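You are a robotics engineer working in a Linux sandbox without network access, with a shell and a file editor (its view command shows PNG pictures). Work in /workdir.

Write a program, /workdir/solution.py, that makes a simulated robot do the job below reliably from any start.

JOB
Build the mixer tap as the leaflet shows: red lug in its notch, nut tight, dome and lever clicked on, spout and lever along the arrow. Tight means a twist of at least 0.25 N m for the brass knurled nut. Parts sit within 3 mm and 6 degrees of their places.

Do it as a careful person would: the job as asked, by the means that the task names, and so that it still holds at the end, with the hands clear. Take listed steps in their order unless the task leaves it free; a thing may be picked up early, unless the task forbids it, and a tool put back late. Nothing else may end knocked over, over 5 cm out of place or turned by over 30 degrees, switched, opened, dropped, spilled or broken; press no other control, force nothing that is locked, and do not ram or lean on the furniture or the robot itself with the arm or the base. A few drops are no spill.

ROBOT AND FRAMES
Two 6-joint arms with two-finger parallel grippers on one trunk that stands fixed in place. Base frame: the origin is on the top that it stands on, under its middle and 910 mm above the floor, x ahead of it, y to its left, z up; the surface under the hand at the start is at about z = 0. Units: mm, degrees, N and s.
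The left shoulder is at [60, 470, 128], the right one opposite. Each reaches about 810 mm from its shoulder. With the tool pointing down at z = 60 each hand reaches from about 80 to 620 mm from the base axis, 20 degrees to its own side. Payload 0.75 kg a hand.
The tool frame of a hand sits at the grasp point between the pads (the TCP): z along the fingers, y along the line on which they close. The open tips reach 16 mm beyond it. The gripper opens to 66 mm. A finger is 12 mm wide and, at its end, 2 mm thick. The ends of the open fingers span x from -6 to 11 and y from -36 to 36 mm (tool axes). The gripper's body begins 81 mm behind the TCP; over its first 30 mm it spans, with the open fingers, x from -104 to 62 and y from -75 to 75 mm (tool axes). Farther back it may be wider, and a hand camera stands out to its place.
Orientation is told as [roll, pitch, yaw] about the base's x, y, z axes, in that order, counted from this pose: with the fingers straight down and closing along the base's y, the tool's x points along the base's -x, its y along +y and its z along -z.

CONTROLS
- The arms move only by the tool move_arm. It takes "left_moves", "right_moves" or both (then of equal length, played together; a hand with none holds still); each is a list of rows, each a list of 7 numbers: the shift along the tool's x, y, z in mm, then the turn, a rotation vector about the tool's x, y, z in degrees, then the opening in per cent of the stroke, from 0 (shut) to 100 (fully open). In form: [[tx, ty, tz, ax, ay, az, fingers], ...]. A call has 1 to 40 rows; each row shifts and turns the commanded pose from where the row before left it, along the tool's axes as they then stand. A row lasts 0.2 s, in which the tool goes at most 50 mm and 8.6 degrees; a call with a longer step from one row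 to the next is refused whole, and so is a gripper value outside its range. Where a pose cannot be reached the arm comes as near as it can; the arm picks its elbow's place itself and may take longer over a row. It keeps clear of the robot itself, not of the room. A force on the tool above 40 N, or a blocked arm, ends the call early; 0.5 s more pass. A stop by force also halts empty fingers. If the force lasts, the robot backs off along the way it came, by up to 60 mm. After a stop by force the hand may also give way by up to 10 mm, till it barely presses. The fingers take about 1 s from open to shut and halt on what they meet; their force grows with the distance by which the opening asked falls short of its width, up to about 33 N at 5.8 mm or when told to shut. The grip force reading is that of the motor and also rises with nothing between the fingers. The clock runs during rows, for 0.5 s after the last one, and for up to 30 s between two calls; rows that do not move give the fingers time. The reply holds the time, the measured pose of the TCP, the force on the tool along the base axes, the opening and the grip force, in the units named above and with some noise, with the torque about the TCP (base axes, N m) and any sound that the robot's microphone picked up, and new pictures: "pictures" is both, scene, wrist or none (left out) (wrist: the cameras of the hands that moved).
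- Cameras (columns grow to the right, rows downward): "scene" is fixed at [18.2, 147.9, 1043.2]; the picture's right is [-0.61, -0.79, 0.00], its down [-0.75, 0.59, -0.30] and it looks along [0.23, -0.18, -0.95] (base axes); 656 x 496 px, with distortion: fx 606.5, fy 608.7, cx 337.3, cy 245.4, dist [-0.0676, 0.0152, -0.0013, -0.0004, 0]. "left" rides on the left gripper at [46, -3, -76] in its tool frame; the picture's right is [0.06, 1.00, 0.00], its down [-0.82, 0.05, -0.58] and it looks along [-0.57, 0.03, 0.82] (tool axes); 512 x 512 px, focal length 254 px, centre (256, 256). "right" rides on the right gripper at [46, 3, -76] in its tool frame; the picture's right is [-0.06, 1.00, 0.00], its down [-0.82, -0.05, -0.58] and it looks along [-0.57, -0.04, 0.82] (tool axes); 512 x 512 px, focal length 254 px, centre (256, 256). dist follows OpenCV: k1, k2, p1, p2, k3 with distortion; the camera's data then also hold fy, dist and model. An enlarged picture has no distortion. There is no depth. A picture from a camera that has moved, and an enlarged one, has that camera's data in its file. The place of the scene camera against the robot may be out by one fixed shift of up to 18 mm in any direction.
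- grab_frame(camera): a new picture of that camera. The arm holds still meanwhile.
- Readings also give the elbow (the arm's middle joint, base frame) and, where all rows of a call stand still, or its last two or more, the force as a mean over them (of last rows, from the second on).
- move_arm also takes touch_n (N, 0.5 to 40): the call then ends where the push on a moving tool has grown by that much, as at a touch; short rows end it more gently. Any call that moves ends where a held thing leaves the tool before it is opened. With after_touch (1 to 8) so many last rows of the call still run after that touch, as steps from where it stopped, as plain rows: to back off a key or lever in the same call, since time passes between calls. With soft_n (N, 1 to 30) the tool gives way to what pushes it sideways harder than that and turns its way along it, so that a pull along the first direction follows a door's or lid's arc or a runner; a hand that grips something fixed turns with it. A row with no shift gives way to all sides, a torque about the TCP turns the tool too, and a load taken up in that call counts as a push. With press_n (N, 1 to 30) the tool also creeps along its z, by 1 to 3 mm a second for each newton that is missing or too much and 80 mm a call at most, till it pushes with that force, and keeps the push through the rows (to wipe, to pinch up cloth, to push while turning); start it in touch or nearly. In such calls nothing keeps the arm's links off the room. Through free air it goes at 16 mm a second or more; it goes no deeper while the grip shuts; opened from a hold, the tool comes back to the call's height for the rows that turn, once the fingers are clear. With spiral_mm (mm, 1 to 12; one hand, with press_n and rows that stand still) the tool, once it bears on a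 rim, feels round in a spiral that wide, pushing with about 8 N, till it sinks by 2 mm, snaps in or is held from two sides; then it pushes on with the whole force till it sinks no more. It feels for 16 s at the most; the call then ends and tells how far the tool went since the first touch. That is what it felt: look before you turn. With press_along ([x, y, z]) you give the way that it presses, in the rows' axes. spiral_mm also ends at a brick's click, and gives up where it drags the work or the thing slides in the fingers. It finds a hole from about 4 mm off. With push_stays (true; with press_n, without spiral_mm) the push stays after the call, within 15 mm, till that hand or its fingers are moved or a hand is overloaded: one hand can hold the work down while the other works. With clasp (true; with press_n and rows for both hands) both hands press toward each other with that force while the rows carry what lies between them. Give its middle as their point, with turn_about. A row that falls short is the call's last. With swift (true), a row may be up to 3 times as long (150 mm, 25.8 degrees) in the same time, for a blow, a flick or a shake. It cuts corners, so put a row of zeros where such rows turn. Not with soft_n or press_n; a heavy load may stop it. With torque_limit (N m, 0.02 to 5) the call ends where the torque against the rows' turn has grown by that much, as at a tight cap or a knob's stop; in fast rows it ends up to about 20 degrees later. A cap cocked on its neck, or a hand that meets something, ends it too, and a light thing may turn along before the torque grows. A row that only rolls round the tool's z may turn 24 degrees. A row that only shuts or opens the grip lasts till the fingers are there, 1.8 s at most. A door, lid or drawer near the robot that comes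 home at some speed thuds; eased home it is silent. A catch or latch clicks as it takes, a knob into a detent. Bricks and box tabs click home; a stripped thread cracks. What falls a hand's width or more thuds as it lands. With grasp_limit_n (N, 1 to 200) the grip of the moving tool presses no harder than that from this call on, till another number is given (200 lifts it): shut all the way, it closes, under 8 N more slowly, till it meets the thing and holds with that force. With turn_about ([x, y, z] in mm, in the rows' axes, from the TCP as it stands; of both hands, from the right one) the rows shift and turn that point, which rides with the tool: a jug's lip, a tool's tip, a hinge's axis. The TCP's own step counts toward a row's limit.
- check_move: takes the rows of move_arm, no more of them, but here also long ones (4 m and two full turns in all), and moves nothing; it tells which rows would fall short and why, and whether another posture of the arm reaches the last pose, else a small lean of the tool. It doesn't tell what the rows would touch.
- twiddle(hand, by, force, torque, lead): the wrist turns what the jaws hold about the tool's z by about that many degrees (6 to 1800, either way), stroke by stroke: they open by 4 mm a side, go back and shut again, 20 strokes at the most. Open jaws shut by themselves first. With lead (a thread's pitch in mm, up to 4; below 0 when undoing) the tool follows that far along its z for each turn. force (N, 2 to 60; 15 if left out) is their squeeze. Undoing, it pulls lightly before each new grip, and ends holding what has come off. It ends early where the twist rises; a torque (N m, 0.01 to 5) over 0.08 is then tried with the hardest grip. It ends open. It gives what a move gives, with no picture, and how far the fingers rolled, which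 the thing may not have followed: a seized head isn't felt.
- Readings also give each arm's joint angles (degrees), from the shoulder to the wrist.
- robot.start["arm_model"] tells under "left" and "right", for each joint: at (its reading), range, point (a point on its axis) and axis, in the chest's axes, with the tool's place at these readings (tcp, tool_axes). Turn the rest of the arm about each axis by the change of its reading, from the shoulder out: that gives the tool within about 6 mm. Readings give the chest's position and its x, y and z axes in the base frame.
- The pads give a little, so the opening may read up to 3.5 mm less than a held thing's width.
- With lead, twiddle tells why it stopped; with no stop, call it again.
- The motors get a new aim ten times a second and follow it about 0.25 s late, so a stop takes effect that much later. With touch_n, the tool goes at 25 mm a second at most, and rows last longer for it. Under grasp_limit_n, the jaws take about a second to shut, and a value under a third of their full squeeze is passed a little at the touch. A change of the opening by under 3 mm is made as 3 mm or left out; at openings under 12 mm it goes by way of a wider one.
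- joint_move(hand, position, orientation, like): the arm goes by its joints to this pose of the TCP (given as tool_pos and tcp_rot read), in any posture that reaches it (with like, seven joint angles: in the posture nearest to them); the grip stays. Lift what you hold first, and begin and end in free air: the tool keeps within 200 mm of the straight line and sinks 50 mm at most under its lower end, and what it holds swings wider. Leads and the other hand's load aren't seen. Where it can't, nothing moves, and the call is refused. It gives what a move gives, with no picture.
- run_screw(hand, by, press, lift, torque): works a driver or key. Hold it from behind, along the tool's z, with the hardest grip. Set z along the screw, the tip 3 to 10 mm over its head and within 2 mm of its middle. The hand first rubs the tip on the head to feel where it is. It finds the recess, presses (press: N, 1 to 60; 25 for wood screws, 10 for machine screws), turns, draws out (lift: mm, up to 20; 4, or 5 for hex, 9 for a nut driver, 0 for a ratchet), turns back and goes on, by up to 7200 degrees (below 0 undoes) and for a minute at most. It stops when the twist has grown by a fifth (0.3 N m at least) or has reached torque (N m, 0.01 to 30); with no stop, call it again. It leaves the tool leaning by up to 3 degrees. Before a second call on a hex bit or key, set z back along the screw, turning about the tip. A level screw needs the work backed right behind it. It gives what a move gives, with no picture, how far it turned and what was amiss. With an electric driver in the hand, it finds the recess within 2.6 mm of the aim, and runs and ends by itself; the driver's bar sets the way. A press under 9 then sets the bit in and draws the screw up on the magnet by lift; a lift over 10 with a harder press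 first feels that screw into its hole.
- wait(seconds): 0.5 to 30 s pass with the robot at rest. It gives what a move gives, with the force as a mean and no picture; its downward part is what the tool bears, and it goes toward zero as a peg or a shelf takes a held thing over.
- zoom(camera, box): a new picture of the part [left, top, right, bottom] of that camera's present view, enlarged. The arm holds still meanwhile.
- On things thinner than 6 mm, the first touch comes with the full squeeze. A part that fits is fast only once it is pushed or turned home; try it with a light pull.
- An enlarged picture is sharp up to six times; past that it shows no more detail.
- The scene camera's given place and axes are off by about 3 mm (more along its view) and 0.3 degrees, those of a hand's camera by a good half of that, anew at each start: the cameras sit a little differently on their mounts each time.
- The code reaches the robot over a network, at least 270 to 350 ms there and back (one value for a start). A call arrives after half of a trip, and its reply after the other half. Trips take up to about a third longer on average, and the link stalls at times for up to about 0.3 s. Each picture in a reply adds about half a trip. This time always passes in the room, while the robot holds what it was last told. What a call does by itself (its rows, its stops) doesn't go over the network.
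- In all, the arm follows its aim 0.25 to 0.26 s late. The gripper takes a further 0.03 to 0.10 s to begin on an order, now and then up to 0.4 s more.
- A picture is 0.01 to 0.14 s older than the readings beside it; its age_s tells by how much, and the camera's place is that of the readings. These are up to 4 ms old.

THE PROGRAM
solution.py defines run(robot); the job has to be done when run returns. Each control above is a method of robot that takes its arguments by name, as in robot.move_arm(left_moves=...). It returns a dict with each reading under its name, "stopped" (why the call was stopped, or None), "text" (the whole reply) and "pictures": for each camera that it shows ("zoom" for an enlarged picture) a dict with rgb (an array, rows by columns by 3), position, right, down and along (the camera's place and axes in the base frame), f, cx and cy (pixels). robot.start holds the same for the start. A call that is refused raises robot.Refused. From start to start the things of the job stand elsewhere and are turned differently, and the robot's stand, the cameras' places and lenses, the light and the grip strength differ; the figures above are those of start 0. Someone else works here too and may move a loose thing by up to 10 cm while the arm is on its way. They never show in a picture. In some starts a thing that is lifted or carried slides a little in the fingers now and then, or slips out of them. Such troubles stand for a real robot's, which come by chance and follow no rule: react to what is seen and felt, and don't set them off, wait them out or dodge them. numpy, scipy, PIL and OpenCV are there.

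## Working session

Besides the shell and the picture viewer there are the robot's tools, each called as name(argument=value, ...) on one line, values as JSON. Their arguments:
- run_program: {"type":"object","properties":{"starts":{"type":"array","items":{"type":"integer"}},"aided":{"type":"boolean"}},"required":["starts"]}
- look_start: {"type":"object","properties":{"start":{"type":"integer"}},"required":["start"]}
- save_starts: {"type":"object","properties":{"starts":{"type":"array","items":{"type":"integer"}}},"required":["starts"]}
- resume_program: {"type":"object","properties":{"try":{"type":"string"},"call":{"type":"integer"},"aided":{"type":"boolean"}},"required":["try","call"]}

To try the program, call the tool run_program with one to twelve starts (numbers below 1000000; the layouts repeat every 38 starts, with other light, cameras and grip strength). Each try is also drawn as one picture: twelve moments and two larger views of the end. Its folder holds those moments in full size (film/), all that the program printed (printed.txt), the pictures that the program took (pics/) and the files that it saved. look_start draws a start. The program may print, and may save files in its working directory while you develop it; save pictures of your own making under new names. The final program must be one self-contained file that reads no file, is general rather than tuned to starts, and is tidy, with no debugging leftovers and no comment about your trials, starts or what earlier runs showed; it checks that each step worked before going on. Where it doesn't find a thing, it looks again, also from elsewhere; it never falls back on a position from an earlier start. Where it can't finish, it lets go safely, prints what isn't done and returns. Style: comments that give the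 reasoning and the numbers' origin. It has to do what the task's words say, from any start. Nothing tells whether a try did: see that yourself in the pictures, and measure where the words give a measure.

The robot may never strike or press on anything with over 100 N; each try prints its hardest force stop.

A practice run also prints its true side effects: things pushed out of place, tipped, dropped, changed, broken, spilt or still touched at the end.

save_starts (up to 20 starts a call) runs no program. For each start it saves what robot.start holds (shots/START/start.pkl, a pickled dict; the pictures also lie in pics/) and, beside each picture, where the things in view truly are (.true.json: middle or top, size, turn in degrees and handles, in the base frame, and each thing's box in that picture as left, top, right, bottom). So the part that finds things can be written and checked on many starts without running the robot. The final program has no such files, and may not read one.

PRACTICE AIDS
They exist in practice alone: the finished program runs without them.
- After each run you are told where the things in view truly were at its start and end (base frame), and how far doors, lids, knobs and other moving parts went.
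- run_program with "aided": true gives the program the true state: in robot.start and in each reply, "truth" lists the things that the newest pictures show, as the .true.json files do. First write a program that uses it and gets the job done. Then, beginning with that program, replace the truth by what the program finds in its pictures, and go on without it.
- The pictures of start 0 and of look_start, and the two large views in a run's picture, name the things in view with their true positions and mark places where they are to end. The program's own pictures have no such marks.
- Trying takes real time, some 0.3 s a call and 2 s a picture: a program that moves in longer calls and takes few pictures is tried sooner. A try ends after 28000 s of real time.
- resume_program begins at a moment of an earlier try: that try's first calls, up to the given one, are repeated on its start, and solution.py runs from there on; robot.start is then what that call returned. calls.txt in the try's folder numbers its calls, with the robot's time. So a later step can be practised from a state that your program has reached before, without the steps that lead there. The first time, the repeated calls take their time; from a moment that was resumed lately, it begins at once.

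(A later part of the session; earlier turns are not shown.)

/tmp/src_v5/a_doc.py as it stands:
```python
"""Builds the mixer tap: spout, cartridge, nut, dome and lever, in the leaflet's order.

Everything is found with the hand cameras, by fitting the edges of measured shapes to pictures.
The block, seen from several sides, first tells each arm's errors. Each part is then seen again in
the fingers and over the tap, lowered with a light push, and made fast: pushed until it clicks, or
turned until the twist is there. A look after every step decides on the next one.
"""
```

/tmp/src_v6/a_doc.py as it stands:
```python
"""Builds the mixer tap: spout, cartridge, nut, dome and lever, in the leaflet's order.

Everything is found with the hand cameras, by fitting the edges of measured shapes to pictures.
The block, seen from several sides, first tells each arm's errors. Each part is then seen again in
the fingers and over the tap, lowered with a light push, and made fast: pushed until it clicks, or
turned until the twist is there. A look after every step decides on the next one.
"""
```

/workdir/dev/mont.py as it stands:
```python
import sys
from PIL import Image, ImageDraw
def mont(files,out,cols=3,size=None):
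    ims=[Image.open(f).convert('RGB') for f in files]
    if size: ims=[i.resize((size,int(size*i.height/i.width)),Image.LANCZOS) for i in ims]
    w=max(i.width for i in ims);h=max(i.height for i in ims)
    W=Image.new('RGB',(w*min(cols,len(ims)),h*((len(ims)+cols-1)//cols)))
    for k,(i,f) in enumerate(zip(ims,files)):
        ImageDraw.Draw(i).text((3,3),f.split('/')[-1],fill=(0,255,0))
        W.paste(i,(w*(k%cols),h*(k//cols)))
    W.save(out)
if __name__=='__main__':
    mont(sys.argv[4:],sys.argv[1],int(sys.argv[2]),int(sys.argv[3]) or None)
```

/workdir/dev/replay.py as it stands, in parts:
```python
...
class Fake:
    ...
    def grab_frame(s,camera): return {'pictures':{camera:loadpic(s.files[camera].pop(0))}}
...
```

```bash
cd /workdir; python3 dev/final.py /workdir/solution.py; cp solution.py dev/final_v7.py; rm -rf /tmp/src_v7; cp -r src /tmp/src_v7; md5sum solution.py; wc -l solution.py; grep -n "DBG\|log(\|keep(\|dump(\|open(\|pickle\|truth" solution.py | grep -v "np.log("; diff dev/final_v6.py solution.py; awk 'length>120' solution.py | wc -l
```

```text
2376 lines; long: []
unused: ['_']
  local unused in hides {'eye'}
undefined: set()
12d32f74347e1e13e4797d2ad5e44c11  solution.py
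2375 solution.py
1034,1036c1034,1039
< def tube_grasps():
<     """The spout from its side, where the pads' width takes the ring's push. The camera faces the
<     ring, and sees it the better the more the fingers point toward it."""
---
> def tube_grasps(aside):
>     """The spout from its side, where the pads' width takes the ring's push. The camera faces the ring,
>     and sees it the better the more the fingers point toward it. Only to be moved aside, it may also be
>     taken from below, and up to 30 mm off its balance, which makes 0.09 N m."""
>     rolls = [(((roll - 70) / 25) ** 2, roll) for roll in (50, 60, 70, 80, 90, 105)]
>     rolls += [(2, roll) for roll in (120, 135, 150, 165) if aside]
1038,1042c1041,1045
<     for roll, lean in itertools.product((50, 60, 70, 80, 90, 105), (-30, -20, -10, 0, 12)):
<         for side in (1, -1):
<             tool = (TUBE @ shift(z=BALANCE) @ turn(Z, side * roll) @ frame_zx((0, 0, 0), X, Z)
<                     @ turn(Y, lean) @ shift(*-PADS) @ shift(z=-2))
<             found.append(Grasp(2 + ((lean + 25) / 20) ** 2 + ((roll - 70) / 25) ** 2, tool, 19.4, 34))
---
>     for (cost, roll), off, lean, side in itertools.product(
>             rolls, (0, -28, 30) if aside else [0], (-30, -20, -10, 0, 12), (1, -1)):
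>         tool = (TUBE @ shift(z=BALANCE + off) @ turn(Z, side * roll) @ frame_zx((0, 0, 0), X, Z)
>                 @ turn(Y, lean) @ shift(*-PADS) @ shift(z=-2))
>         found.append(Grasp(2 + cost + abs(off) / 5 + ((lean + 25) / 20) ** 2, tool, 19.4, 34))
1101c1104
<     options = (loose_grasps if aside else grasps)(name, pose) + (tube_grasps() if name == "spout" else [])
---
>     options = (loose_grasps if aside else grasps)(name, pose) + (tube_grasps(aside) if name == "spout" else [])
1191a1195,1197
> # Off its rest, the spout lies on its ring and its nozzle; here, by how far it has rolled from upright.
> # By its centre of gravity, it comes to lie on its side from any roll between 40 and 145 degrees.
> ROLLED = {roll: turn(Y, 4) @ turn(X, roll) @ turn(Y, 20) for roll in (0, 90, -90, 120, -120, 180)}
1195c1201
<     "spout": [(UPRIGHT, 4), (SIDE @ turn(Z, -4), 4), (FLANK @ turn(Z, 4), 4)],
---
>     "spout": [(UPRIGHT, 4)] + [(ROLLED[roll], 4) for roll in (0, 90, -90, 180)],
1348,1349c1354,1356
<     """The best fit in close views, from these poses. Each is also tried overturned, tipped
<     as over the board's edge, and toppled. The cartridge is first fitted by its round portions alone."""
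---
>     """The best fit in close views, from these poses. Each is also tried overturned, tipped as over
>     the board's edge, and toppled; the spout, rolled about its tube. The cartridge is first fitted by
>     its round portions alone."""
1352,1359c1359,1369
<     tips = [np.eye(4)] + [turn(heading(a), 22) for a in range(0, 360, 60) if name != "spout"]
<     fits = []
<     topples = [(poses[0], turn(heading(a), 90)) for a in range(0, 180, 30) if name in ROUND]
<     for (pose, tip), flip in itertools.product([*itertools.product(poses, tips), *topples], (UPRIGHT, OVER)):
<         middle = frame(middle_of(name, pose))
<         start = middle @ tip @ inv(middle) @ pose @ own @ flip @ inv(own)
<         fits.append(fit_shape(shapes, views, start, doubt(6, 9, own), reach=11, step=3,
<                               others=solids, guesses=40, slack=0.4))
---
>     if name == "spout":
>         starts = [pose @ TUBE @ turn(Z, roll) @ inv(TUBE) for pose in poses for roll in range(0, 360, 30)]
>     else:
>         tips = [np.eye(4)] + [turn(heading(a), 22) for a in range(0, 360, 60)]
>         topples = [(poses[0], turn(heading(a), 90)) for a in range(0, 180, 30) if name in ROUND]
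>         starts = []
>         for (pose, tip), flip in itertools.product([*itertools.product(poses, tips), *topples], (UPRIGHT, OVER)):
>             middle = frame(middle_of(name, pose))
>             starts.append(middle @ tip @ inv(middle) @ pose @ own @ flip @ inv(own))
>     fits = [fit_shape(shapes, views, start, doubt(6, 9, own), reach=11, step=3, others=solids, guesses=40, slack=0.4)
>             for start in starts]
1768a1779,1780
>         else:  # from nearby, the bare body may pass for the ring
>             del self.poses["spout"], self.seated["spout"]
1808,1809c1820,1825
<         hand.settle(self.poses[name] @ grasp.tool @ shift(z=-35), 1.5)
<         if hand.line(self.poses[name] @ grasp.tool, 8, touch_n=22):
---
>         tool = self.poses[name] @ grasp.tool
>         hand.settle(tool @ shift(z=-35), 1.5)
>         # On the part itself the fingertips would land 10 mm short or more; later, it is what lies under it.
>         if not hand.line(tool, 8, touch_n=22):
>             hand.settle(tool, 1.2)
>         elif np.linalg.norm((tool - hand.pose)[:3, 3]) > 5:
1814d1829
<         hand.settle(self.poses[name] @ grasp.tool, 1.2)
1924,1925c1939,1942
<         stances = [(0, UPRIGHT)] if name != "spout" else []  # it does not stand without its rest
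<         if tilt(pose) > 125:
---
>         stances = [(0, UPRIGHT)]
>         if name == "spout":  # it does not stand upright without its rest
>             stances = [(cost, ROLLED[side * roll]) for cost, roll in ((8, 90), (10, 120)) for side in (1, -1)]
>         elif tilt(pose) > 125:
1929c1946
<         elif tilt(pose) > 55 or name == "spout":
---
>         elif tilt(pose) > 55:
2193a2211
>             hand.settle(self.poses["nut"] @ grasp.tool, 1.2)
0
```

run_program(starts=[1122,1123,1124,1125,1126,1127])

```text
start 1122: the program ran to its end; ended at 1037 s after 375 calls; force stops 0; side effects: none; picture: runs/075_start1122/film.png
truly, at the start (base frame, mm): tap body block middle [244.0, -78.0, 84.0], turned -25.0 degrees; tap cartridge middle [142.0, 128.0, 42.0], turned 135.0 degrees; swivel spout middle [290.0, -338.0, 25.0], turned -50.0 degrees; brass knurled nut middle [274.0, 362.0, 14.0], turned 69.0 degrees; chrome dome cover middle [280.0, 152.0, 36.0], turned -92.0 degrees; tap lever middle [391.0, 364.0, 19.0], turned 173.0 degrees; tap parts board middle [268.0, -42.0, 40.0], turned -92.0 degrees; tap leaflet middle [584.0, -124.0, 133.0], turned -84.0 degrees
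truly, at the end (base frame, mm): tap body block middle [244.0, -75.0, 84.0], turned -26.0 degrees; swivel spout middle [267.0, -87.0, 133.0], turned -26.0 degrees; chrome dome cover middle [190.0, -49.0, 157.0], turned -104.0 degrees; tap lever middle [225.0, -66.0, 205.0], turned -26.0 degrees
Trying again: the spout does not go down.
The nut is tight at 0.52 N m.
The tap is built.

start 1123: the program ran to its end; ended at 862 s after 320 calls; force stops 0; side effects: none; picture: runs/075_start1123/film.png
truly, at the start (base frame, mm): tap body block middle [246.0, -13.0, 84.0], turned -89.0 degrees; tap cartridge middle [188.0, 145.0, 42.0], turned -91.0 degrees; swivel spout middle [326.0, -229.0, 30.0], turned 89.0 degrees; brass knurled nut middle [220.0, 347.0, 19.0], turned 98.0 degrees; chrome dome cover middle [142.0, 261.0, 36.0], turned -180.0 degrees; tap lever middle [384.0, 366.0, 12.0], turned 127.0 degrees; tap parts board middle [286.0, -13.0, 40.0], turned -89.0 degrees; tap leaflet middle [594.0, -21.0, 133.0], turned -81.0 degrees
truly, at the end (base frame, mm): tap body block middle [248.0, -17.0, 84.0], turned -90.0 degrees; tap cartridge middle [247.0, 42.0, 164.0], turned -95.0 degrees; swivel spout middle [247.0, -43.0, 133.0], turned -91.0 degrees; brass knurled nut middle [248.0, 43.0, 161.0], turned 152.0 degrees; chrome dome cover middle [248.0, 43.0, 157.0], turned -171.0 degrees; tap lever middle [249.0, 4.0, 205.0], turned -90.0 degrees
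The nut is tight at 0.57 N m.
The tap is built.

start 1124: the program ran to its end; ended at 961 s after 346 calls; force stops 0; side effects: none; picture: runs/075_start1124/film.png
truly, at the start (base frame, mm): tap body block middle [190.0, 35.0, 84.0], turned 8.0 degrees; tap cartridge middle [84.0, 210.0, 18.0], turned 84.0 degrees; swivel spout middle [209.0, -270.0, 25.0], turned 101.0 degrees; brass knurled nut middle [356.0, 352.0, 19.0], turned 0.0 degrees; chrome dome cover middle [289.0, 195.0, 36.0], turned -98.0 degrees; tap lever middle [228.0, 328.0, 28.0], turned 48.0 degrees; tap parts board middle [256.0, 3.0, 40.0], turned -98.0 degrees; tap leaflet middle [609.0, 24.0, 133.0], turned -102.0 degrees
truly, at the end (base frame, mm): tap body block middle [189.0, 41.0, 84.0], turned 5.0 degrees; tap cartridge middle [129.0, 34.0, 164.0], turned 5.0 degrees; swivel spout middle [214.0, 42.0, 133.0], turned 4.0 degrees; brass knurled nut middle [129.0, 36.0, 161.0], turned 166.0 degrees; chrome dome cover middle [129.0, 36.0, 157.0], turned -120.0 degrees; tap lever middle [167.0, 38.0, 205.0], turned 3.0 degrees
The nut is tight at 0.52 N m.
The tap is built.

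start 1125: the program ran to its end; ended at 876 s after 327 calls; force stops 0; side effects: none; picture: runs/075_start1125/film.png
truly, at the start (base frame, mm): tap body block middle [292.0, -2.0, 84.0], turned -176.0 degrees; tap cartridge middle [167.0, 163.0, 42.0], turned -90.0 degrees; swivel spout middle [296.0, -246.0, 30.0], turned 74.0 degrees; brass knurled nut middle [288.0, 287.0, 23.0], turned 59.0 degrees; chrome dome cover middle [251.0, 153.0, 36.0], turned 126.0 degrees; tap lever middle [393.0, 213.0, 28.0], turned -93.0 degrees; tap parts board middle [308.0, 2.0, 40.0], turned -90.0 degrees; tap leaflet middle [596.0, 54.0, 133.0], turned -96.0 degrees
truly, at the end (base frame, mm): tap body block middle [295.0, 17.0, 84.0], turned -169.0 degrees; swivel spout middle [270.0, 12.0, 133.0], turned -169.0 degrees; chrome dome cover middle [354.0, 28.0, 157.0], turned 133.0 degrees; tap lever middle [317.0, 21.0, 205.0], turned -170.0 degrees
The nut is tight at 0.53 N m.
The tap is built.

start 1126: the program ran to its end; ended at 926 s after 330 calls; force stops 0; side effects: none; picture: runs/075_start1126/film.png
truly, at the start (base frame, mm): tap body block middle [284.0, -35.0, 84.0], turned -81.0 degrees; tap cartridge middle [136.0, 67.0, 33.0], turned -81.0 degrees; swivel spout middle [345.0, -298.0, 29.0], turned 100.0 degrees; brass knurled nut middle [209.0, 280.0, 23.0], turned -94.0 degrees; chrome dome cover middle [230.0, 160.0, 36.0], turned -97.0 degrees; tap lever middle [393.0, 352.0, 19.0], turned -43.0 degrees; tap parts board middle [308.0, -41.0, 40.0], turned -89.0 degrees; tap leaflet middle [601.0, -69.0, 133.0], turned -97.0 degrees
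truly, at the end (base frame, mm): tap body block middle [289.0, -39.0, 84.0], turned -82.0 degrees; swivel spout middle [292.0, -65.0, 133.0], turned -82.0 degrees; chrome dome cover middle [280.0, 20.0, 157.0], turned -105.0 degrees; tap lever middle [287.0, -18.0, 205.0], turned -81.0 degrees
The nut is tight at 0.53 N m.
The tap is built.

start 1127: the program ran to its end; ended at 1107 s after 396 calls; force stops 0; side effects: none; picture: runs/075_start1127/film.png
truly, at the start (base frame, mm): tap body block middle [188.0, 14.0, 80.0], turned -174.0 degrees; tap cartridge middle [138.0, 263.0, 42.0], turned 115.0 degrees; swivel spout middle [293.0, -228.0, 67.0], turned 2.0 degrees; brass knurled nut middle [210.0, 328.0, 19.0], turned -11.0 degrees; chrome dome cover middle [250.0, -134.0, 36.0], turned -56.0 degrees; tap lever middle [349.0, 336.0, 15.0], turned 166.0 degrees; tap parts board middle [279.0, -28.0, 40.0], turned -88.0 degrees; tap leaflet middle [577.0, -6.0, 133.0], turned -90.0 degrees
truly, at the end (base frame, mm): tap body block middle [193.0, 13.0, 80.0], turned -175.0 degrees; swivel spout middle [165.0, 11.0, 128.0], turned -175.0 degrees; chrome dome cover middle [249.0, 19.0, 156.0], turned -25.0 degrees; tap lever middle [209.0, 14.0, 202.0], turned -174.0 degrees
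The nut is tight at 0.51 N m.
Trying again: the dome is not where it should be.
The tap is built.
```

```bash
cd /workdir; md5sum solution.py dev/final_v7.py
```

```text
12d32f74347e1e13e4797d2ad5e44c11  solution.py
12d32f74347e1e13e4797d2ad5e44c11  dev/final_v7.py
```

run_program(starts=[1128,1129,1130,1131,1132,1133])

```text
start 1128: the program ran to its end; ended at 984 s after 352 calls; force stops 0; side effects: none; picture: runs/076_start1128/film.png
truly, at the start (base frame, mm): tap body block middle [252.0, -44.0, 84.0], turned -14.0 degrees; tap cartridge middle [163.0, 171.0, 42.0], turned 17.0 degrees; swivel spout middle [264.0, -287.0, 30.0], turned 19.0 degrees; brass knurled nut middle [306.0, 272.0, 23.0], turned -22.0 degrees; chrome dome cover middle [273.0, 187.0, 36.0], turned -67.0 degrees; tap lever middle [426.0, 208.0, 28.0], turned -82.0 degrees; tap parts board middle [290.0, -13.0, 40.0], turned -91.0 degrees; tap leaflet middle [591.0, 25.0, 133.0], turned -84.0 degrees
truly, at the end (base frame, mm): tap body block middle [252.0, -38.0, 84.0], turned -16.0 degrees; swivel spout middle [277.0, -45.0, 133.0], turned -16.0 degrees; chrome dome cover middle [194.0, -21.0, 157.0], turned -76.0 degrees; tap lever middle [231.0, -32.0, 205.0], turned -17.0 degrees
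Trying again: stopped in row 6 (left hand): the held thing left the tool; the commanded pose is now the measured one.
The nut is not in the fingers.
The nut is tight at 0.53 N m.
The tap is built.

start 1129: the program ran to its end; ended at 1220 s after 439 calls; force stops 0; side effects: none; picture: runs/076_start1129/film.png
truly, at the start (base frame, mm): tap body block middle [234.0, -72.0, 84.0], turned -177.0 degrees; tap cartridge middle [89.0, 291.0, 18.0], turned 90.0 degrees; swivel spout middle [282.0, -315.0, 25.0], turned 118.0 degrees; brass knurled nut middle [255.0, 333.0, 19.0], turned -143.0 degrees; chrome dome cover middle [181.0, 177.0, 36.0], turned 173.0 degrees; tap lever middle [340.0, 240.0, 28.0], turned 9.0 degrees; tap parts board middle [265.0, -26.0, 40.0], turned -94.0 degrees; tap leaflet middle [599.0, -95.0, 133.0], turned -87.0 degrees
truly, at the end (base frame, mm): tap body block middle [237.0, -71.0, 84.0], turned -178.0 degrees; swivel spout middle [212.0, -72.0, 133.0], turned -177.0 degrees; chrome dome cover middle [297.0, -68.0, 157.0], turned 156.0 degrees; tap lever middle [259.0, -70.0, 205.0], turned -178.0 degrees
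Trying again: the robot keeps its arm from going there.
Trying again: the robot keeps its arm from going there.
Trying again: the robot keeps its arm from going there.
Trying again: the robot keeps its arm from going there.
Trying again: the robot keeps its arm from going there.
Trying again: the robot keeps its arm from going there.
The nut is tight at 0.56 N m.
The tap is built.

start 1130: the program ran to its end; ended at 1146 s after 419 calls; force stops 0; side effects: none; picture: runs/076_start1130/film.png
truly, at the start (base frame, mm): tap body block middle [284.0, -44.0, 84.0], turned 132.0 degrees; tap cartridge middle [102.0, 210.0, 18.0], turned 81.0 degrees; swivel spout middle [294.0, -244.0, 67.0], turned -2.0 degrees; brass knurled nut middle [274.0, 223.0, 23.0], turned -13.0 degrees; chrome dome cover middle [310.0, 150.0, 36.0], turned -92.0 degrees; tap lever middle [372.0, 316.0, 28.0], turned 78.0 degrees; tap parts board middle [297.0, -44.0, 40.0], turned -92.0 degrees; tap leaflet middle [617.0, -45.0, 133.0], turned -87.0 degrees
truly, at the end (base frame, mm): tap body block middle [288.0, -39.0, 84.0], turned 133.0 degrees; tap cartridge middle [330.0, -82.0, 164.0], turned 133.0 degrees; swivel spout middle [269.0, -21.0, 133.0], turned 134.0 degrees; brass knurled nut middle [329.0, -83.0, 161.0], turned 151.0 degrees; chrome dome cover middle [329.0, -83.0, 157.0], turned -16.0 degrees; tap lever middle [303.0, -55.0, 205.0], turned 133.0 degrees
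Trying again: stopped in row 4 (left hand): the held thing left the tool; the commanded pose is now the measured one.
The cartridge is not in the fingers.
The nut is tight at 0.51 N m.
The tap is built.

start 1131: the program ran to its end; ended at 982 s after 350 calls; force stops 0; side effects: none; picture: runs/076_start1131/film.png
truly, at the start (base frame, mm): tap body block middle [295.0, -18.0, 84.0], turned 139.0 degrees; tap cartridge middle [460.0, 385.0, 18.0], turned -8.0 degrees; swivel spout middle [317.0, -294.0, 35.0], turned 161.0 degrees; brass knurled nut middle [219.0, 248.0, 23.0], turned 114.0 degrees; chrome dome cover middle [339.0, 181.0, 36.0], turned -5.0 degrees; tap lever middle [335.0, 293.0, 28.0], turned -79.0 degrees; tap parts board middle [304.0, -17.0, 40.0], turned -91.0 degrees; tap leaflet middle [612.0, -17.0, 133.0], turned -94.0 degrees
truly, at the end (base frame, mm): tap body block middle [300.0, -15.0, 84.0], turned 140.0 degrees; swivel spout middle [280.0, 1.0, 133.0], turned 140.0 degrees; chrome dome cover middle [346.0, -54.0, 157.0], turned 118.0 degrees; tap lever middle [316.0, -29.0, 205.0], turned 140.0 degrees
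The nut is tight at 0.52 N m.
The tap is built.

start 1132: the program ran to its end; ended at 925 s after 323 calls; force stops 0; side effects: none; picture: runs/076_start1132/film.png
truly, at the start (base frame, mm): tap body block middle [306.0, -3.0, 84.0], turned -10.0 degrees; tap cartridge middle [284.0, 168.0, 42.0], turned -177.0 degrees; swivel spout middle [318.0, -284.0, 26.0], turned -70.0 degrees; brass knurled nut middle [262.0, 331.0, 23.0], turned -123.0 degrees; chrome dome cover middle [130.0, 313.0, 34.0], turned -32.0 degrees; tap lever middle [390.0, 257.0, 28.0], turned 127.0 degrees; tap parts board middle [289.0, 2.0, 40.0], turned -89.0 degrees; tap leaflet middle [605.0, -50.0, 133.0], turned -101.0 degrees
truly, at the end (base frame, mm): tap body block middle [305.0, -2.0, 84.0], turned -10.0 degrees; tap cartridge middle [246.0, 8.0, 164.0], turned -12.0 degrees; swivel spout middle [331.0, -5.0, 133.0], turned -9.0 degrees; brass knurled nut middle [246.0, 9.0, 161.0], turned 45.0 degrees; chrome dome cover middle [246.0, 9.0, 157.0], turned -124.0 degrees; tap lever middle [284.0, 2.0, 205.0], turned -11.0 degrees
The nut is tight at 0.54 N m.
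The tap is built.

start 1133: the program ran to its end; ended at 1415 s after 538 calls; force stops 0; side effects: none; picture: runs/076_start1133/film.png
truly, at the start (base frame, mm): tap body block middle [292.0, -16.0, 84.0], turned -83.0 degrees; tap cartridge middle [191.0, 295.0, 42.0], turned -118.0 degrees; swivel spout middle [288.0, -200.0, 67.0], turned -3.0 degrees; brass knurled nut middle [289.0, 340.0, 23.0], turned -110.0 degrees; chrome dome cover middle [326.0, 202.0, 36.0], turned 151.0 degrees; tap lever middle [433.0, 295.0, 28.0], turned 54.0 degrees; tap parts board middle [291.0, 0.0, 40.0], turned -93.0 degrees; tap leaflet middle [610.0, -28.0, 133.0], turned -95.0 degrees
truly, at the end (base frame, mm): tap body block middle [269.0, -3.0, 84.0], turned -95.0 degrees; swivel spout middle [267.0, -28.0, 133.0], turned -95.0 degrees; chrome dome cover middle [275.0, 57.0, 157.0], turned 135.0 degrees; tap lever middle [271.0, 19.0, 205.0], turned -95.0 degrees
Trying again: the spout is not where it should be.
Trying again: the robot keeps its arm from going there.
Trying again: stopped in row 5 (right hand): the held thing left the tool; the commanded pose is now the measured one.
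The spout is not in the fingers.
Trying again: the block is not where it should be.
The nut is tight at 0.56 N m.
The tap is built.
```

```bash
cd /workdir; cat runs/076_start1133/printed.txt; ls runs/076_start1133/film; awk '$2>250 && $2<640' runs/076_start1133/calls.txt | awk '{printf "%s:%s:%s ", $1,$2,substr($4,1,1)}'; echo; ls runs/076_start1133/pics | grep png | tr '\n' ' ' | sed 's/.png//g' | cut -c1-1800
```

```text
Trying again: the spout is not where it should be.
Trying again: the robot keeps its arm from going there.
Trying again: stopped in row 5 (right hand): the held thing left the tool; the commanded pose is now the measured one.
The spout is not in the fingers.
Trying again: the block is not where it should be.
The nut is tight at 0.56 N m.
The tap is built.
00_0s.png
01_43s.png
02_74s.png
03_192s.png
04_269s.png
05_342s.png
06_440s.png
07_556s.png
08_695s.png
09_951s.png
10_1178s.png
11_1415s.png
61:254.8:m 62:261.6:m 63:261.9:z 64:263.8:m 65:265.0:m 66:267.4:m 67:268.6:m 68:269.8:m 69:271.0:m 70:272.6:m 71:274.4:m 72:274.7:z 73:282.5:m 74:288.7:m 75:288.9:z 76:290.9:m 77:291.2:z 78:291.8:z 79:293.2:m 80:294.4:m 81:295.6:m 82:297.2:m 83:298.4:m 84:299.6:m 85:300.8:m 86:302.0:m 87:303.2:m 88:304.4:m 89:305.6:m 90:307.1:m 91:308.9:m 92:309.2:z 93:322.9:m 94:323.2:z 95:326.0:m 96:327.4:m 97:327.7:z 98:335.6:m 99:341.8:m 100:344.2:m 101:345.4:m 102:347.4:m 103:349.0:m 104:351.2:m 105:358.3:m 106:358.6:z 107:363.4:m 108:363.6:z 109:368.9:m 110:369.2:g 111:371.1:m 112:371.4:g 113:373.6:m 114:373.9:g 115:375.6:m 116:375.9:g 117:378.0:m 118:378.3:g 119:397.1:m 120:397.4:z 121:402.1:m 122:402.4:z 123:415.8:m 124:416.1:z 125:418.0:m 126:420.5:m 127:421.7:m 128:422.9:m 129:424.7:m 130:426.4:m 131:427.8:m 132:429.2:m 133:430.4:m 134:431.6:m 135:431.9:z 136:438.6:m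 137:440.2:m 138:441.6:m 139:441.9:z 140:449.1:m 141:451.6:m 142:453.6:m 143:455.6:m 144:457.6:m 145:459.6:m 146:461.5:m 147:463.5:m 148:465.1:m 149:467.3:m 150:473.5:m 151:473.8:z 152:478.5:m 153:478.8:z 154:489.5:m 155:495.5:m 156:495.8:z 157:497.7:m 158:498.9:m 159:500.1:m 160:501.3:m 161:502.5:m 162:505.0:m 163:506.2:m 164:507.8:m 165:509.6:m 166:511.0:m 167:511.2:z 168:513.5:m 169:515.6:m 170:517.8:m 171:523.3:m 172:528.7:m 173:528.9:g 174:530.9:m 175:531.2:g 176:533.3:m 177:533.6:g 178:535.4:m 179:535.6:g 180:537.8:m 181:538.1:g 182:555.9:m 183:556.2:z 184:560.3:m 185:560.6:z 186:572.0:m 187:572.2:z 188:574.2:m 189:576.6:m 190:578.4:m 191:580.2:m 192:581.6:m 193:581.9:z 194:590.8:m 195:591.1:z 196:591.7:z 197:593.7:m 198:594.0:z 199:603.7:m 200:606.2:m 201:607.8:m 202:609.0:m 203:610.2:m 204:612.2:m 205:613.8:m 206:616.0:m 207:620.2:m 208:620.5:g 209:623.1:m 210:623.4:g 211:626.1:m 212:626.4:g 213:628.9:m 214:629.2:g 215:631.6:m 216:631.9:g 
000_left 000_right 000_scene 005_left 008_left 010_left 013_left 015_left 018_left 020_left 023_left 025_left 029_right 032_right 034_right 037_right 039_right 042_right 044_right 047_right 049_right 052_zoom 054_zoom 058_zoom 061_zoom 064_zoom 066_zoom 069_zoom 071_zoom 074_zoom 076_zoom 080_zoom 090_zoom 094_zoom 096_zoom 097_zoom 112_zoom 115_zoom 118_zoom 128_zoom 131_zoom 133_right 135_right 137_right 139_right 141_right 144_zoom 146_zoom 148_zoom 160_zoom 165_zoom 178_zoom 180_zoom 184_zoom 195_zoom 202_right 204_right 206_right 208_right 210_right 213_zoom 215_zoom 217_zoom 223_zoom 226_zoom 227_zoom 229_zoom 239_right 242_right 244_right 246_right 248_right 250_zoom 252_zoom 255_zoom 257_zoom 259_zoom 268_zoom 281_zoom 283_zoom 285_zoom 302_zoom 305_zoom 306_zoom 315_zoom 317_zoom 323_zoom 325_zoom 329_zoom 331_zoom 334_zoom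 351_zoom 353_zoom 356_zoom 358_zoom 361_zoom 372_zoom 374_zoom 375_zoom 398_zoom 400_zoom 402_zoom 409_zoom 411_zoom 412_zoom 431_zoom 433_zoom 435_zoom 442_zoom 444_zoom 445_zoom 457_zoom 459_zoom 461_zoom 474_zoom 484_zoom 495_zoom 510_zoom 512_zoom 514_zoom 528_zoom 530_zoom 531_zoom 543_zoom 545_zoom 547_zoom 558_zoom 560_zoom 561_zoom 580_zoom 582_zoom 
```

View /workdir/runs/076_start1133/film.png

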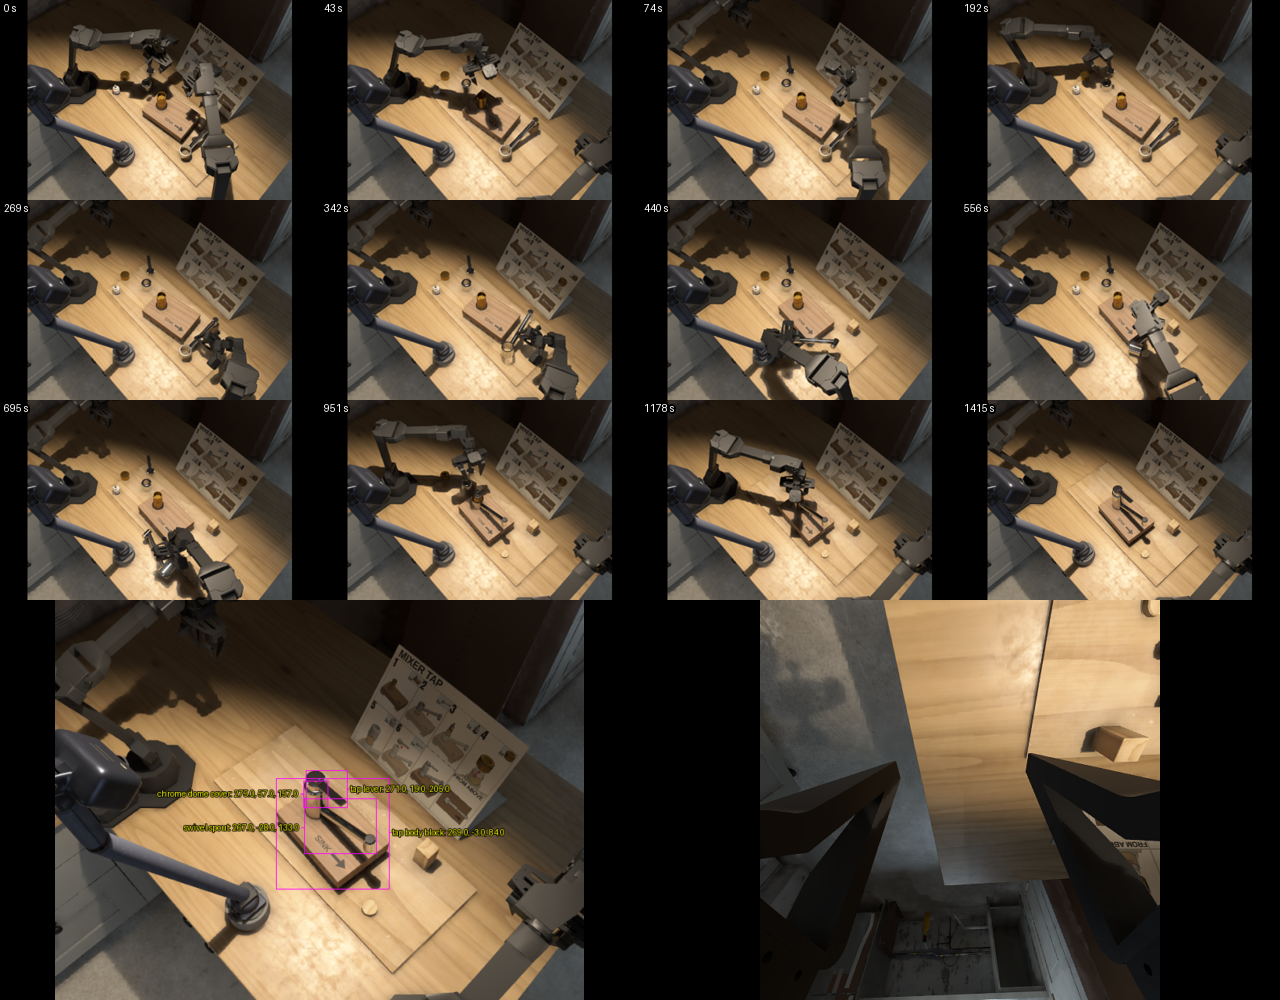

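```bash
cd /workdir/runs/076_start1133; python3 ../../dev/mont.py /workdir/v/m.png 5 300 $(for n in 080_zoom 094_zoom 115_zoom 118_zoom 128_zoom 135_right 144_zoom 148_zoom 160_zoom 165_zoom 178_zoom 184_zoom 195_zoom 204_right 208_right 213_zoom 217_zoom 223_zoom 229_zoom 242_right; do echo pics/$n.png; done); python3 ../../dev/mont.py /workdir/v/m2.png 2 640 film/05_342s.png film/06_440s.png film/07_556s.png film/08_695s.png
```

```text
(no output)
```

View /workdir/v/m.png

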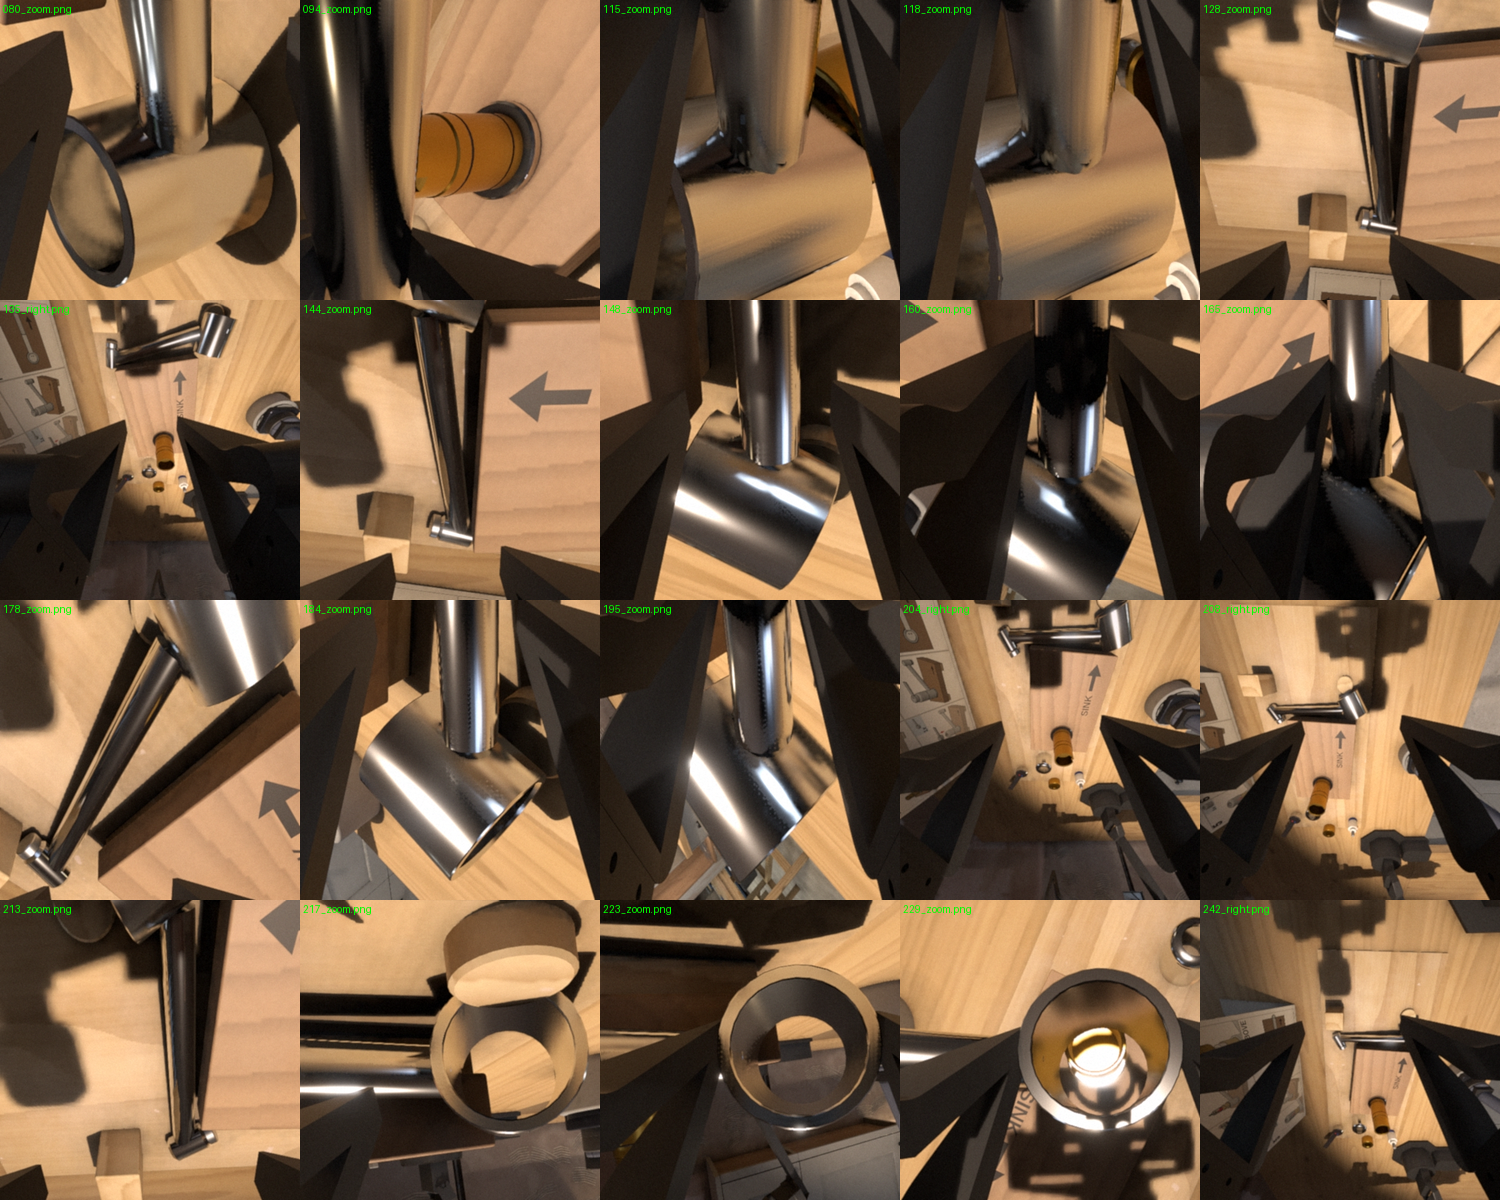

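View /workdir/v/m2.png

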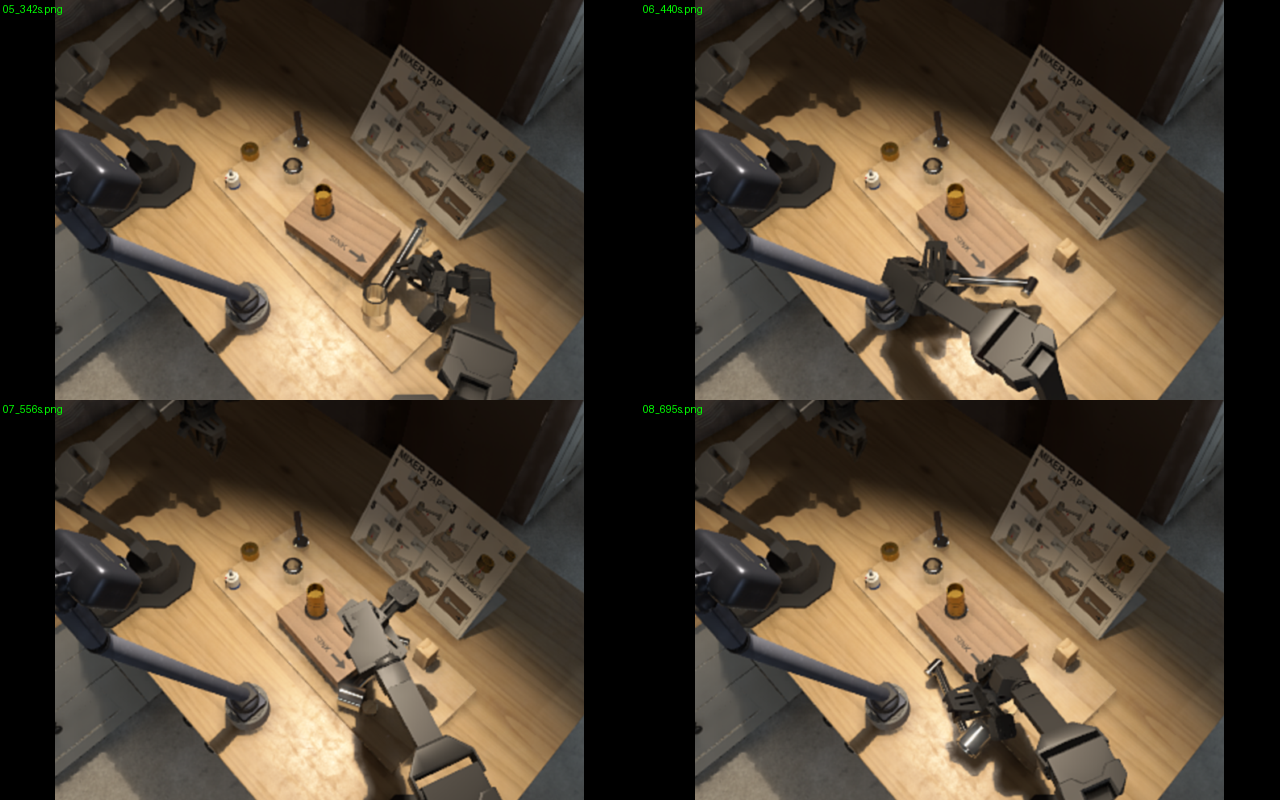

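```bash
cd /workdir; cat > solution.py <<'EOF'
def run(robot):
    print({k: v for k, v in robot.start.items() if k.startswith("right") or k in ("stopped", "time_s")})
    robot.grab_frame(camera="scene")
EOF
```

```text
(no output)
```

resume_program(try="076_start1133", call=100)

```text
start 1133: the program ran to its end; ended at 345 s after 1 calls; force stops 0; side effects: tap spout is still touched; picture: runs/077_start1133/film.png
truly, at the start (base frame, mm): tap body block middle [292.0, -16.0, 84.0], turned -83.0 degrees; tap cartridge middle [191.0, 295.0, 42.0], turned -118.0 degrees; swivel spout middle [288.0, -200.0, 67.0], turned -3.0 degrees; brass knurled nut middle [289.0, 340.0, 23.0], turned -110.0 degrees; chrome dome cover middle [326.0, 202.0, 36.0], turned 151.0 degrees; tap lever middle [433.0, 295.0, 28.0], turned 54.0 degrees; tap parts board middle [291.0, 0.0, 40.0], turned -93.0 degrees; tap leaflet middle [610.0, -28.0, 133.0], turned -95.0 degrees
truly, at the end (base frame, mm): tap body block middle [292.0, -16.0, 84.0], turned -83.0 degrees; tap cartridge middle [191.0, 295.0, 42.0], turned -118.0 degrees; swivel spout middle [294.0, -190.0, 75.0], turned 8.0 degrees; brass knurled nut middle [289.0, 340.0, 23.0], turned -110.0 degrees; chrome dome cover middle [326.0, 202.0, 36.0], turned 151.0 degrees; tap lever middle [433.0, 295.0, 28.0], turned 54.0 degrees; tap parts board middle [291.0, 0.0, 40.0], turned -93.0 degrees; tap leaflet middle [610.0, -28.0, 133.0], turned -95.0 degrees
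{'stopped': None, 'time_s': 344.2, 'right_tool_pos': [274.4, -201.8, 68.8], 'right_tcp_rot': [-51.4, 8.7, -150.0], 'right_force': [0.7, 0.4, -0.5], 'right_wrist_torque': [0.08, 0.11, 0.11], 'right_finger_gap': 20.4, 'right_grip_force': 33.5, 'right_joint angles': [24.1, 8.5, 0.0, 129.8, 63.1, 61.9, 127.8], 'right_elbow': [153.9, -428.0, 416.0], "right joints allow a turn about the tool's z of": [40.0, -300.0]}
```

resume_program(try="076_start1133", call=104)

```text
start 1133: the program ran to its end; ended at 352 s after 1 calls; force stops 0; side effects: none; picture: runs/078_start1133/film.png
truly, at the start (base frame, mm): tap body block middle [292.0, -16.0, 84.0], turned -83.0 degrees; tap cartridge middle [191.0, 295.0, 42.0], turned -118.0 degrees; swivel spout middle [288.0, -200.0, 67.0], turned -3.0 degrees; brass knurled nut middle [289.0, 340.0, 23.0], turned -110.0 degrees; chrome dome cover middle [326.0, 202.0, 36.0], turned 151.0 degrees; tap lever middle [433.0, 295.0, 28.0], turned 54.0 degrees; tap parts board middle [291.0, 0.0, 40.0], turned -93.0 degrees; tap leaflet middle [610.0, -28.0, 133.0], turned -95.0 degrees
truly, at the end (base frame, mm): tap body block middle [292.0, -16.0, 84.0], turned -83.0 degrees; tap cartridge middle [191.0, 295.0, 42.0], turned -118.0 degrees; swivel spout middle [293.0, -159.0, 36.0], turned -11.0 degrees; brass knurled nut middle [289.0, 340.0, 23.0], turned -110.0 degrees; chrome dome cover middle [326.0, 202.0, 36.0], turned 151.0 degrees; tap lever middle [433.0, 295.0, 28.0], turned 54.0 degrees; tap parts board middle [291.0, 0.0, 40.0], turned -93.0 degrees; tap leaflet middle [610.0, -28.0, 133.0], turned -95.0 degrees
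{'stopped': None, 'time_s': 351.2, 'right_tool_pos': [284.0, -238.6, 86.6], 'right_tcp_rot': [-51.1, 6.6, -151.2], 'right_force': [0.2, 0.2, -2.1], 'right_wrist_torque': [0.02, -0.06, -0.11], 'right_finger_gap': 34.2, 'right_grip_force': 0.1, 'right_joint angles': [17.2, 5.1, 0.0, 129.5, 57.0, 67.9, 131.4], 'right_elbow': [141.9, -445.0, 422.0], "right joints allow a turn about the tool's z of": [40.0, -300.0]}
```

resume_program(try="076_start1133", call=124)

```text
start 1133: the program ran to its end; ended at 417 s after 1 calls; force stops 0; side effects: none; picture: runs/079_start1133/film.png
truly, at the start (base frame, mm): tap body block middle [292.0, -16.0, 84.0], turned -83.0 degrees; tap cartridge middle [191.0, 295.0, 42.0], turned -118.0 degrees; swivel spout middle [288.0, -200.0, 67.0], turned -3.0 degrees; brass knurled nut middle [289.0, 340.0, 23.0], turned -110.0 degrees; chrome dome cover middle [326.0, 202.0, 36.0], turned 151.0 degrees; tap lever middle [433.0, 295.0, 28.0], turned 54.0 degrees; tap parts board middle [291.0, 0.0, 40.0], turned -93.0 degrees; tap leaflet middle [610.0, -28.0, 133.0], turned -95.0 degrees
truly, at the end (base frame, mm): tap body block middle [292.0, -16.0, 84.0], turned -83.0 degrees; tap cartridge middle [191.0, 295.0, 42.0], turned -118.0 degrees; swivel spout middle [293.0, -159.0, 36.0], turned -11.0 degrees; brass knurled nut middle [289.0, 340.0, 23.0], turned -110.0 degrees; chrome dome cover middle [326.0, 202.0, 36.0], turned 151.0 degrees; tap lever middle [433.0, 295.0, 28.0], turned 54.0 degrees; tap parts board middle [291.0, 0.0, 40.0], turned -93.0 degrees; tap leaflet middle [610.0, -28.0, 133.0], turned -95.0 degrees
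{'stopped': None, 'time_s': 416.1, 'right_tool_pos': [273.4, -185.1, 89.8], 'right_tcp_rot': [-15.5, -6.1, -161.9], 'right_force': [1.3, -0.1, 1.6], 'right_wrist_torque': [-0.1, 0.09, 0.03], 'right_finger_gap': 34.2, 'right_grip_force': 0.0, 'right_joint angles': [43.9, 4.3, 0.0, 113.9, 18.9, 61.7, -162.4], 'right_elbow': [118.9, -412.9, 422.9]}
```

```bash
cd /workdir; cp dev/final_v7.py solution.py; md5sum solution.py
```

```text
12d32f74347e1e13e4797d2ad5e44c11  solution.py
```

```bash
cd /workdir; cat > solution.py <<'EOF'
def run(robot):
    print({k: v for k, v in robot.start.items() if k in ("right_tool_pos", "right_force", "right_finger_gap", "stopped", "time_s")})
    robot.grab_frame(camera="scene")
EOF
```

```text
(no output)
```

resume_program(try="076_start1133", call=129)

```text
start 1133: the program ran to its end; ended at 425 s after 1 calls; force stops 0; side effects: tap spout is still touched; picture: runs/080_start1133/film.png
truly, at the start (base frame, mm): tap body block middle [292.0, -16.0, 84.0], turned -83.0 degrees; tap cartridge middle [191.0, 295.0, 42.0], turned -118.0 degrees; swivel spout middle [288.0, -200.0, 67.0], turned -3.0 degrees; brass knurled nut middle [289.0, 340.0, 23.0], turned -110.0 degrees; chrome dome cover middle [326.0, 202.0, 36.0], turned 151.0 degrees; tap lever middle [433.0, 295.0, 28.0], turned 54.0 degrees; tap parts board middle [291.0, 0.0, 40.0], turned -93.0 degrees; tap leaflet middle [610.0, -28.0, 133.0], turned -95.0 degrees
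truly, at the end (base frame, mm): tap body block middle [292.0, -16.0, 84.0], turned -83.0 degrees; tap cartridge middle [191.0, 295.0, 42.0], turned -118.0 degrees; swivel spout middle [293.0, -159.0, 36.0], turned -10.0 degrees; brass knurled nut middle [289.0, 340.0, 23.0], turned -110.0 degrees; chrome dome cover middle [326.0, 202.0, 36.0], turned 151.0 degrees; tap lever middle [433.0, 295.0, 28.0], turned 54.0 degrees; tap parts board middle [291.0, 0.0, 40.0], turned -93.0 degrees; tap leaflet middle [610.0, -28.0, 133.0], turned -95.0 degrees
{'stopped': None, 'time_s': 424.7, 'right_tool_pos': [259.7, -174.2, 41.9], 'right_force': [1.9, 2.1, -0.5], 'right_finger_gap': 20.4}
```

resume_program(try="076_start1133", call=134)

```text
start 1133: the program ran to its end; ended at 432 s after 1 calls; force stops 0; side effects: tap spout is still touched; picture: runs/081_start1133/film.png
truly, at the start (base frame, mm): tap body block middle [292.0, -16.0, 84.0], turned -83.0 degrees; tap cartridge middle [191.0, 295.0, 42.0], turned -118.0 degrees; swivel spout middle [288.0, -200.0, 67.0], turned -3.0 degrees; brass knurled nut middle [289.0, 340.0, 23.0], turned -110.0 degrees; chrome dome cover middle [326.0, 202.0, 36.0], turned 151.0 degrees; tap lever middle [433.0, 295.0, 28.0], turned 54.0 degrees; tap parts board middle [291.0, 0.0, 40.0], turned -93.0 degrees; tap leaflet middle [610.0, -28.0, 133.0], turned -95.0 degrees
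truly, at the end (base frame, mm): tap body block middle [292.0, -16.0, 84.0], turned -83.0 degrees; tap cartridge middle [191.0, 295.0, 42.0], turned -118.0 degrees; swivel spout middle [294.0, -162.0, 61.0], turned -13.0 degrees; brass knurled nut middle [289.0, 340.0, 23.0], turned -110.0 degrees; chrome dome cover middle [326.0, 202.0, 36.0], turned 151.0 degrees; tap lever middle [433.0, 295.0, 28.0], turned 54.0 degrees; tap parts board middle [291.0, 0.0, 40.0], turned -93.0 degrees; tap leaflet middle [610.0, -28.0, 133.0], turned -95.0 degrees
{'stopped': None, 'time_s': 431.6, 'right_tool_pos': [262.8, -176.3, 72.9], 'right_force': [4.9, -4.3, -4.7], 'right_finger_gap': 20.7}
```

```bash
cd /workdir; cp dev/final_v7.py solution.py; md5sum solution.py; sed -n 75,129p src/g_room.py
```

```text
12d32f74347e1e13e4797d2ad5e44c11  solution.py
            room = clearance(np.array(balls))
            return (room - np.minimum(np.minimum(room[0], room[-1]) - 2, 25)).min()

        def raised(q, by):
            return np.clip(q + [0, -by, 0, 0, by * np.cos(np.radians(q[3])) / 2, 0],
                           hand.links.limits[0] + 5, hand.links.limits[1] - 5)

        detours = [[raised(hand.joints, first), raised(goal, last)]
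                   for first, last in sorted(itertools.product((0, 6, 14, 25, 40), repeat=2), key=sum)]
        if hand.load in ROUND:  # should it slip, it rolls the farther the deeper it falls
            detours.insert(0, low_stops(hand.links, hand.joints, goal, free))
        best = -np.inf, None
        for stops in detours:
            path = [hand.joints]
            for stop in (*stops, goal):
                if np.abs(stop - path[-1]).max() > 0.01:
                    path += swing(hand.links, path[-1], stop)
            best = max(best, (free(path), path[1:]), key=lambda found: found[0])
            if best[0] >= 0:
                break
        return best[1] if best[0] > -14 else None


def low_stops(links, start, goal, free):
    """Postures about every 25 mm between two others, or none if one is out of reach. Each is 12 mm
    higher than is just free, for the arm's sag, and the way climbs and sinks by 60 degrees at most."""
    def at(q, height):
        pose = links.tool(q)
        pose[2, 3] = height
        return links.solve(pose, q)

    def fits(q):
        return strain(links, q) < np.inf and free([start, q, goal]) >= 0

    first, last = links.tool(start)[:3, 3], links.tool(goal)[:3, 3]
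    far = np.hypot(*(last - first)[:2])
    shares = np.linspace(0, 1, int(far / 25) + 2)
    even = start + np.outer(shares[1:-1], goal - start)
    heights = np.arange(min(first[2], last[2]), max(first[2], last[2]) + 150, 8)
    needs = [first[2], *(next((z for z in heights if fits(at(q, z - 12))), heights[-1]) for q in even), last[2]]
    stops = [at(q, (needs - np.sqrt(3) * far * np.abs(shares - share)).max()) for q, share in zip(even, shares[1:])]
    return stops if all(strain(links, q) < np.inf for q in stops) else []


def strain(links, q):
    """Cost of a posture: endless near a joint's limit, with the wrist so straight that its two
    rolls line up, or near full stretch: an elbow bent by 22 degrees leaves 5 mm for corrections."""
    if q is None:
        return np.inf
    spare = np.array([links.margin(q) - 3, q[2] - links.crank - 22, q[4] - 18])
    if spare.min() < 0:
        return np.inf
    return np.maximum(1 - spare / [15, 14, 20], 0) ** 2 @ [2, 4, 2] + (q[3] / 90) ** 2 + (q[5] / 200) ** 2
```

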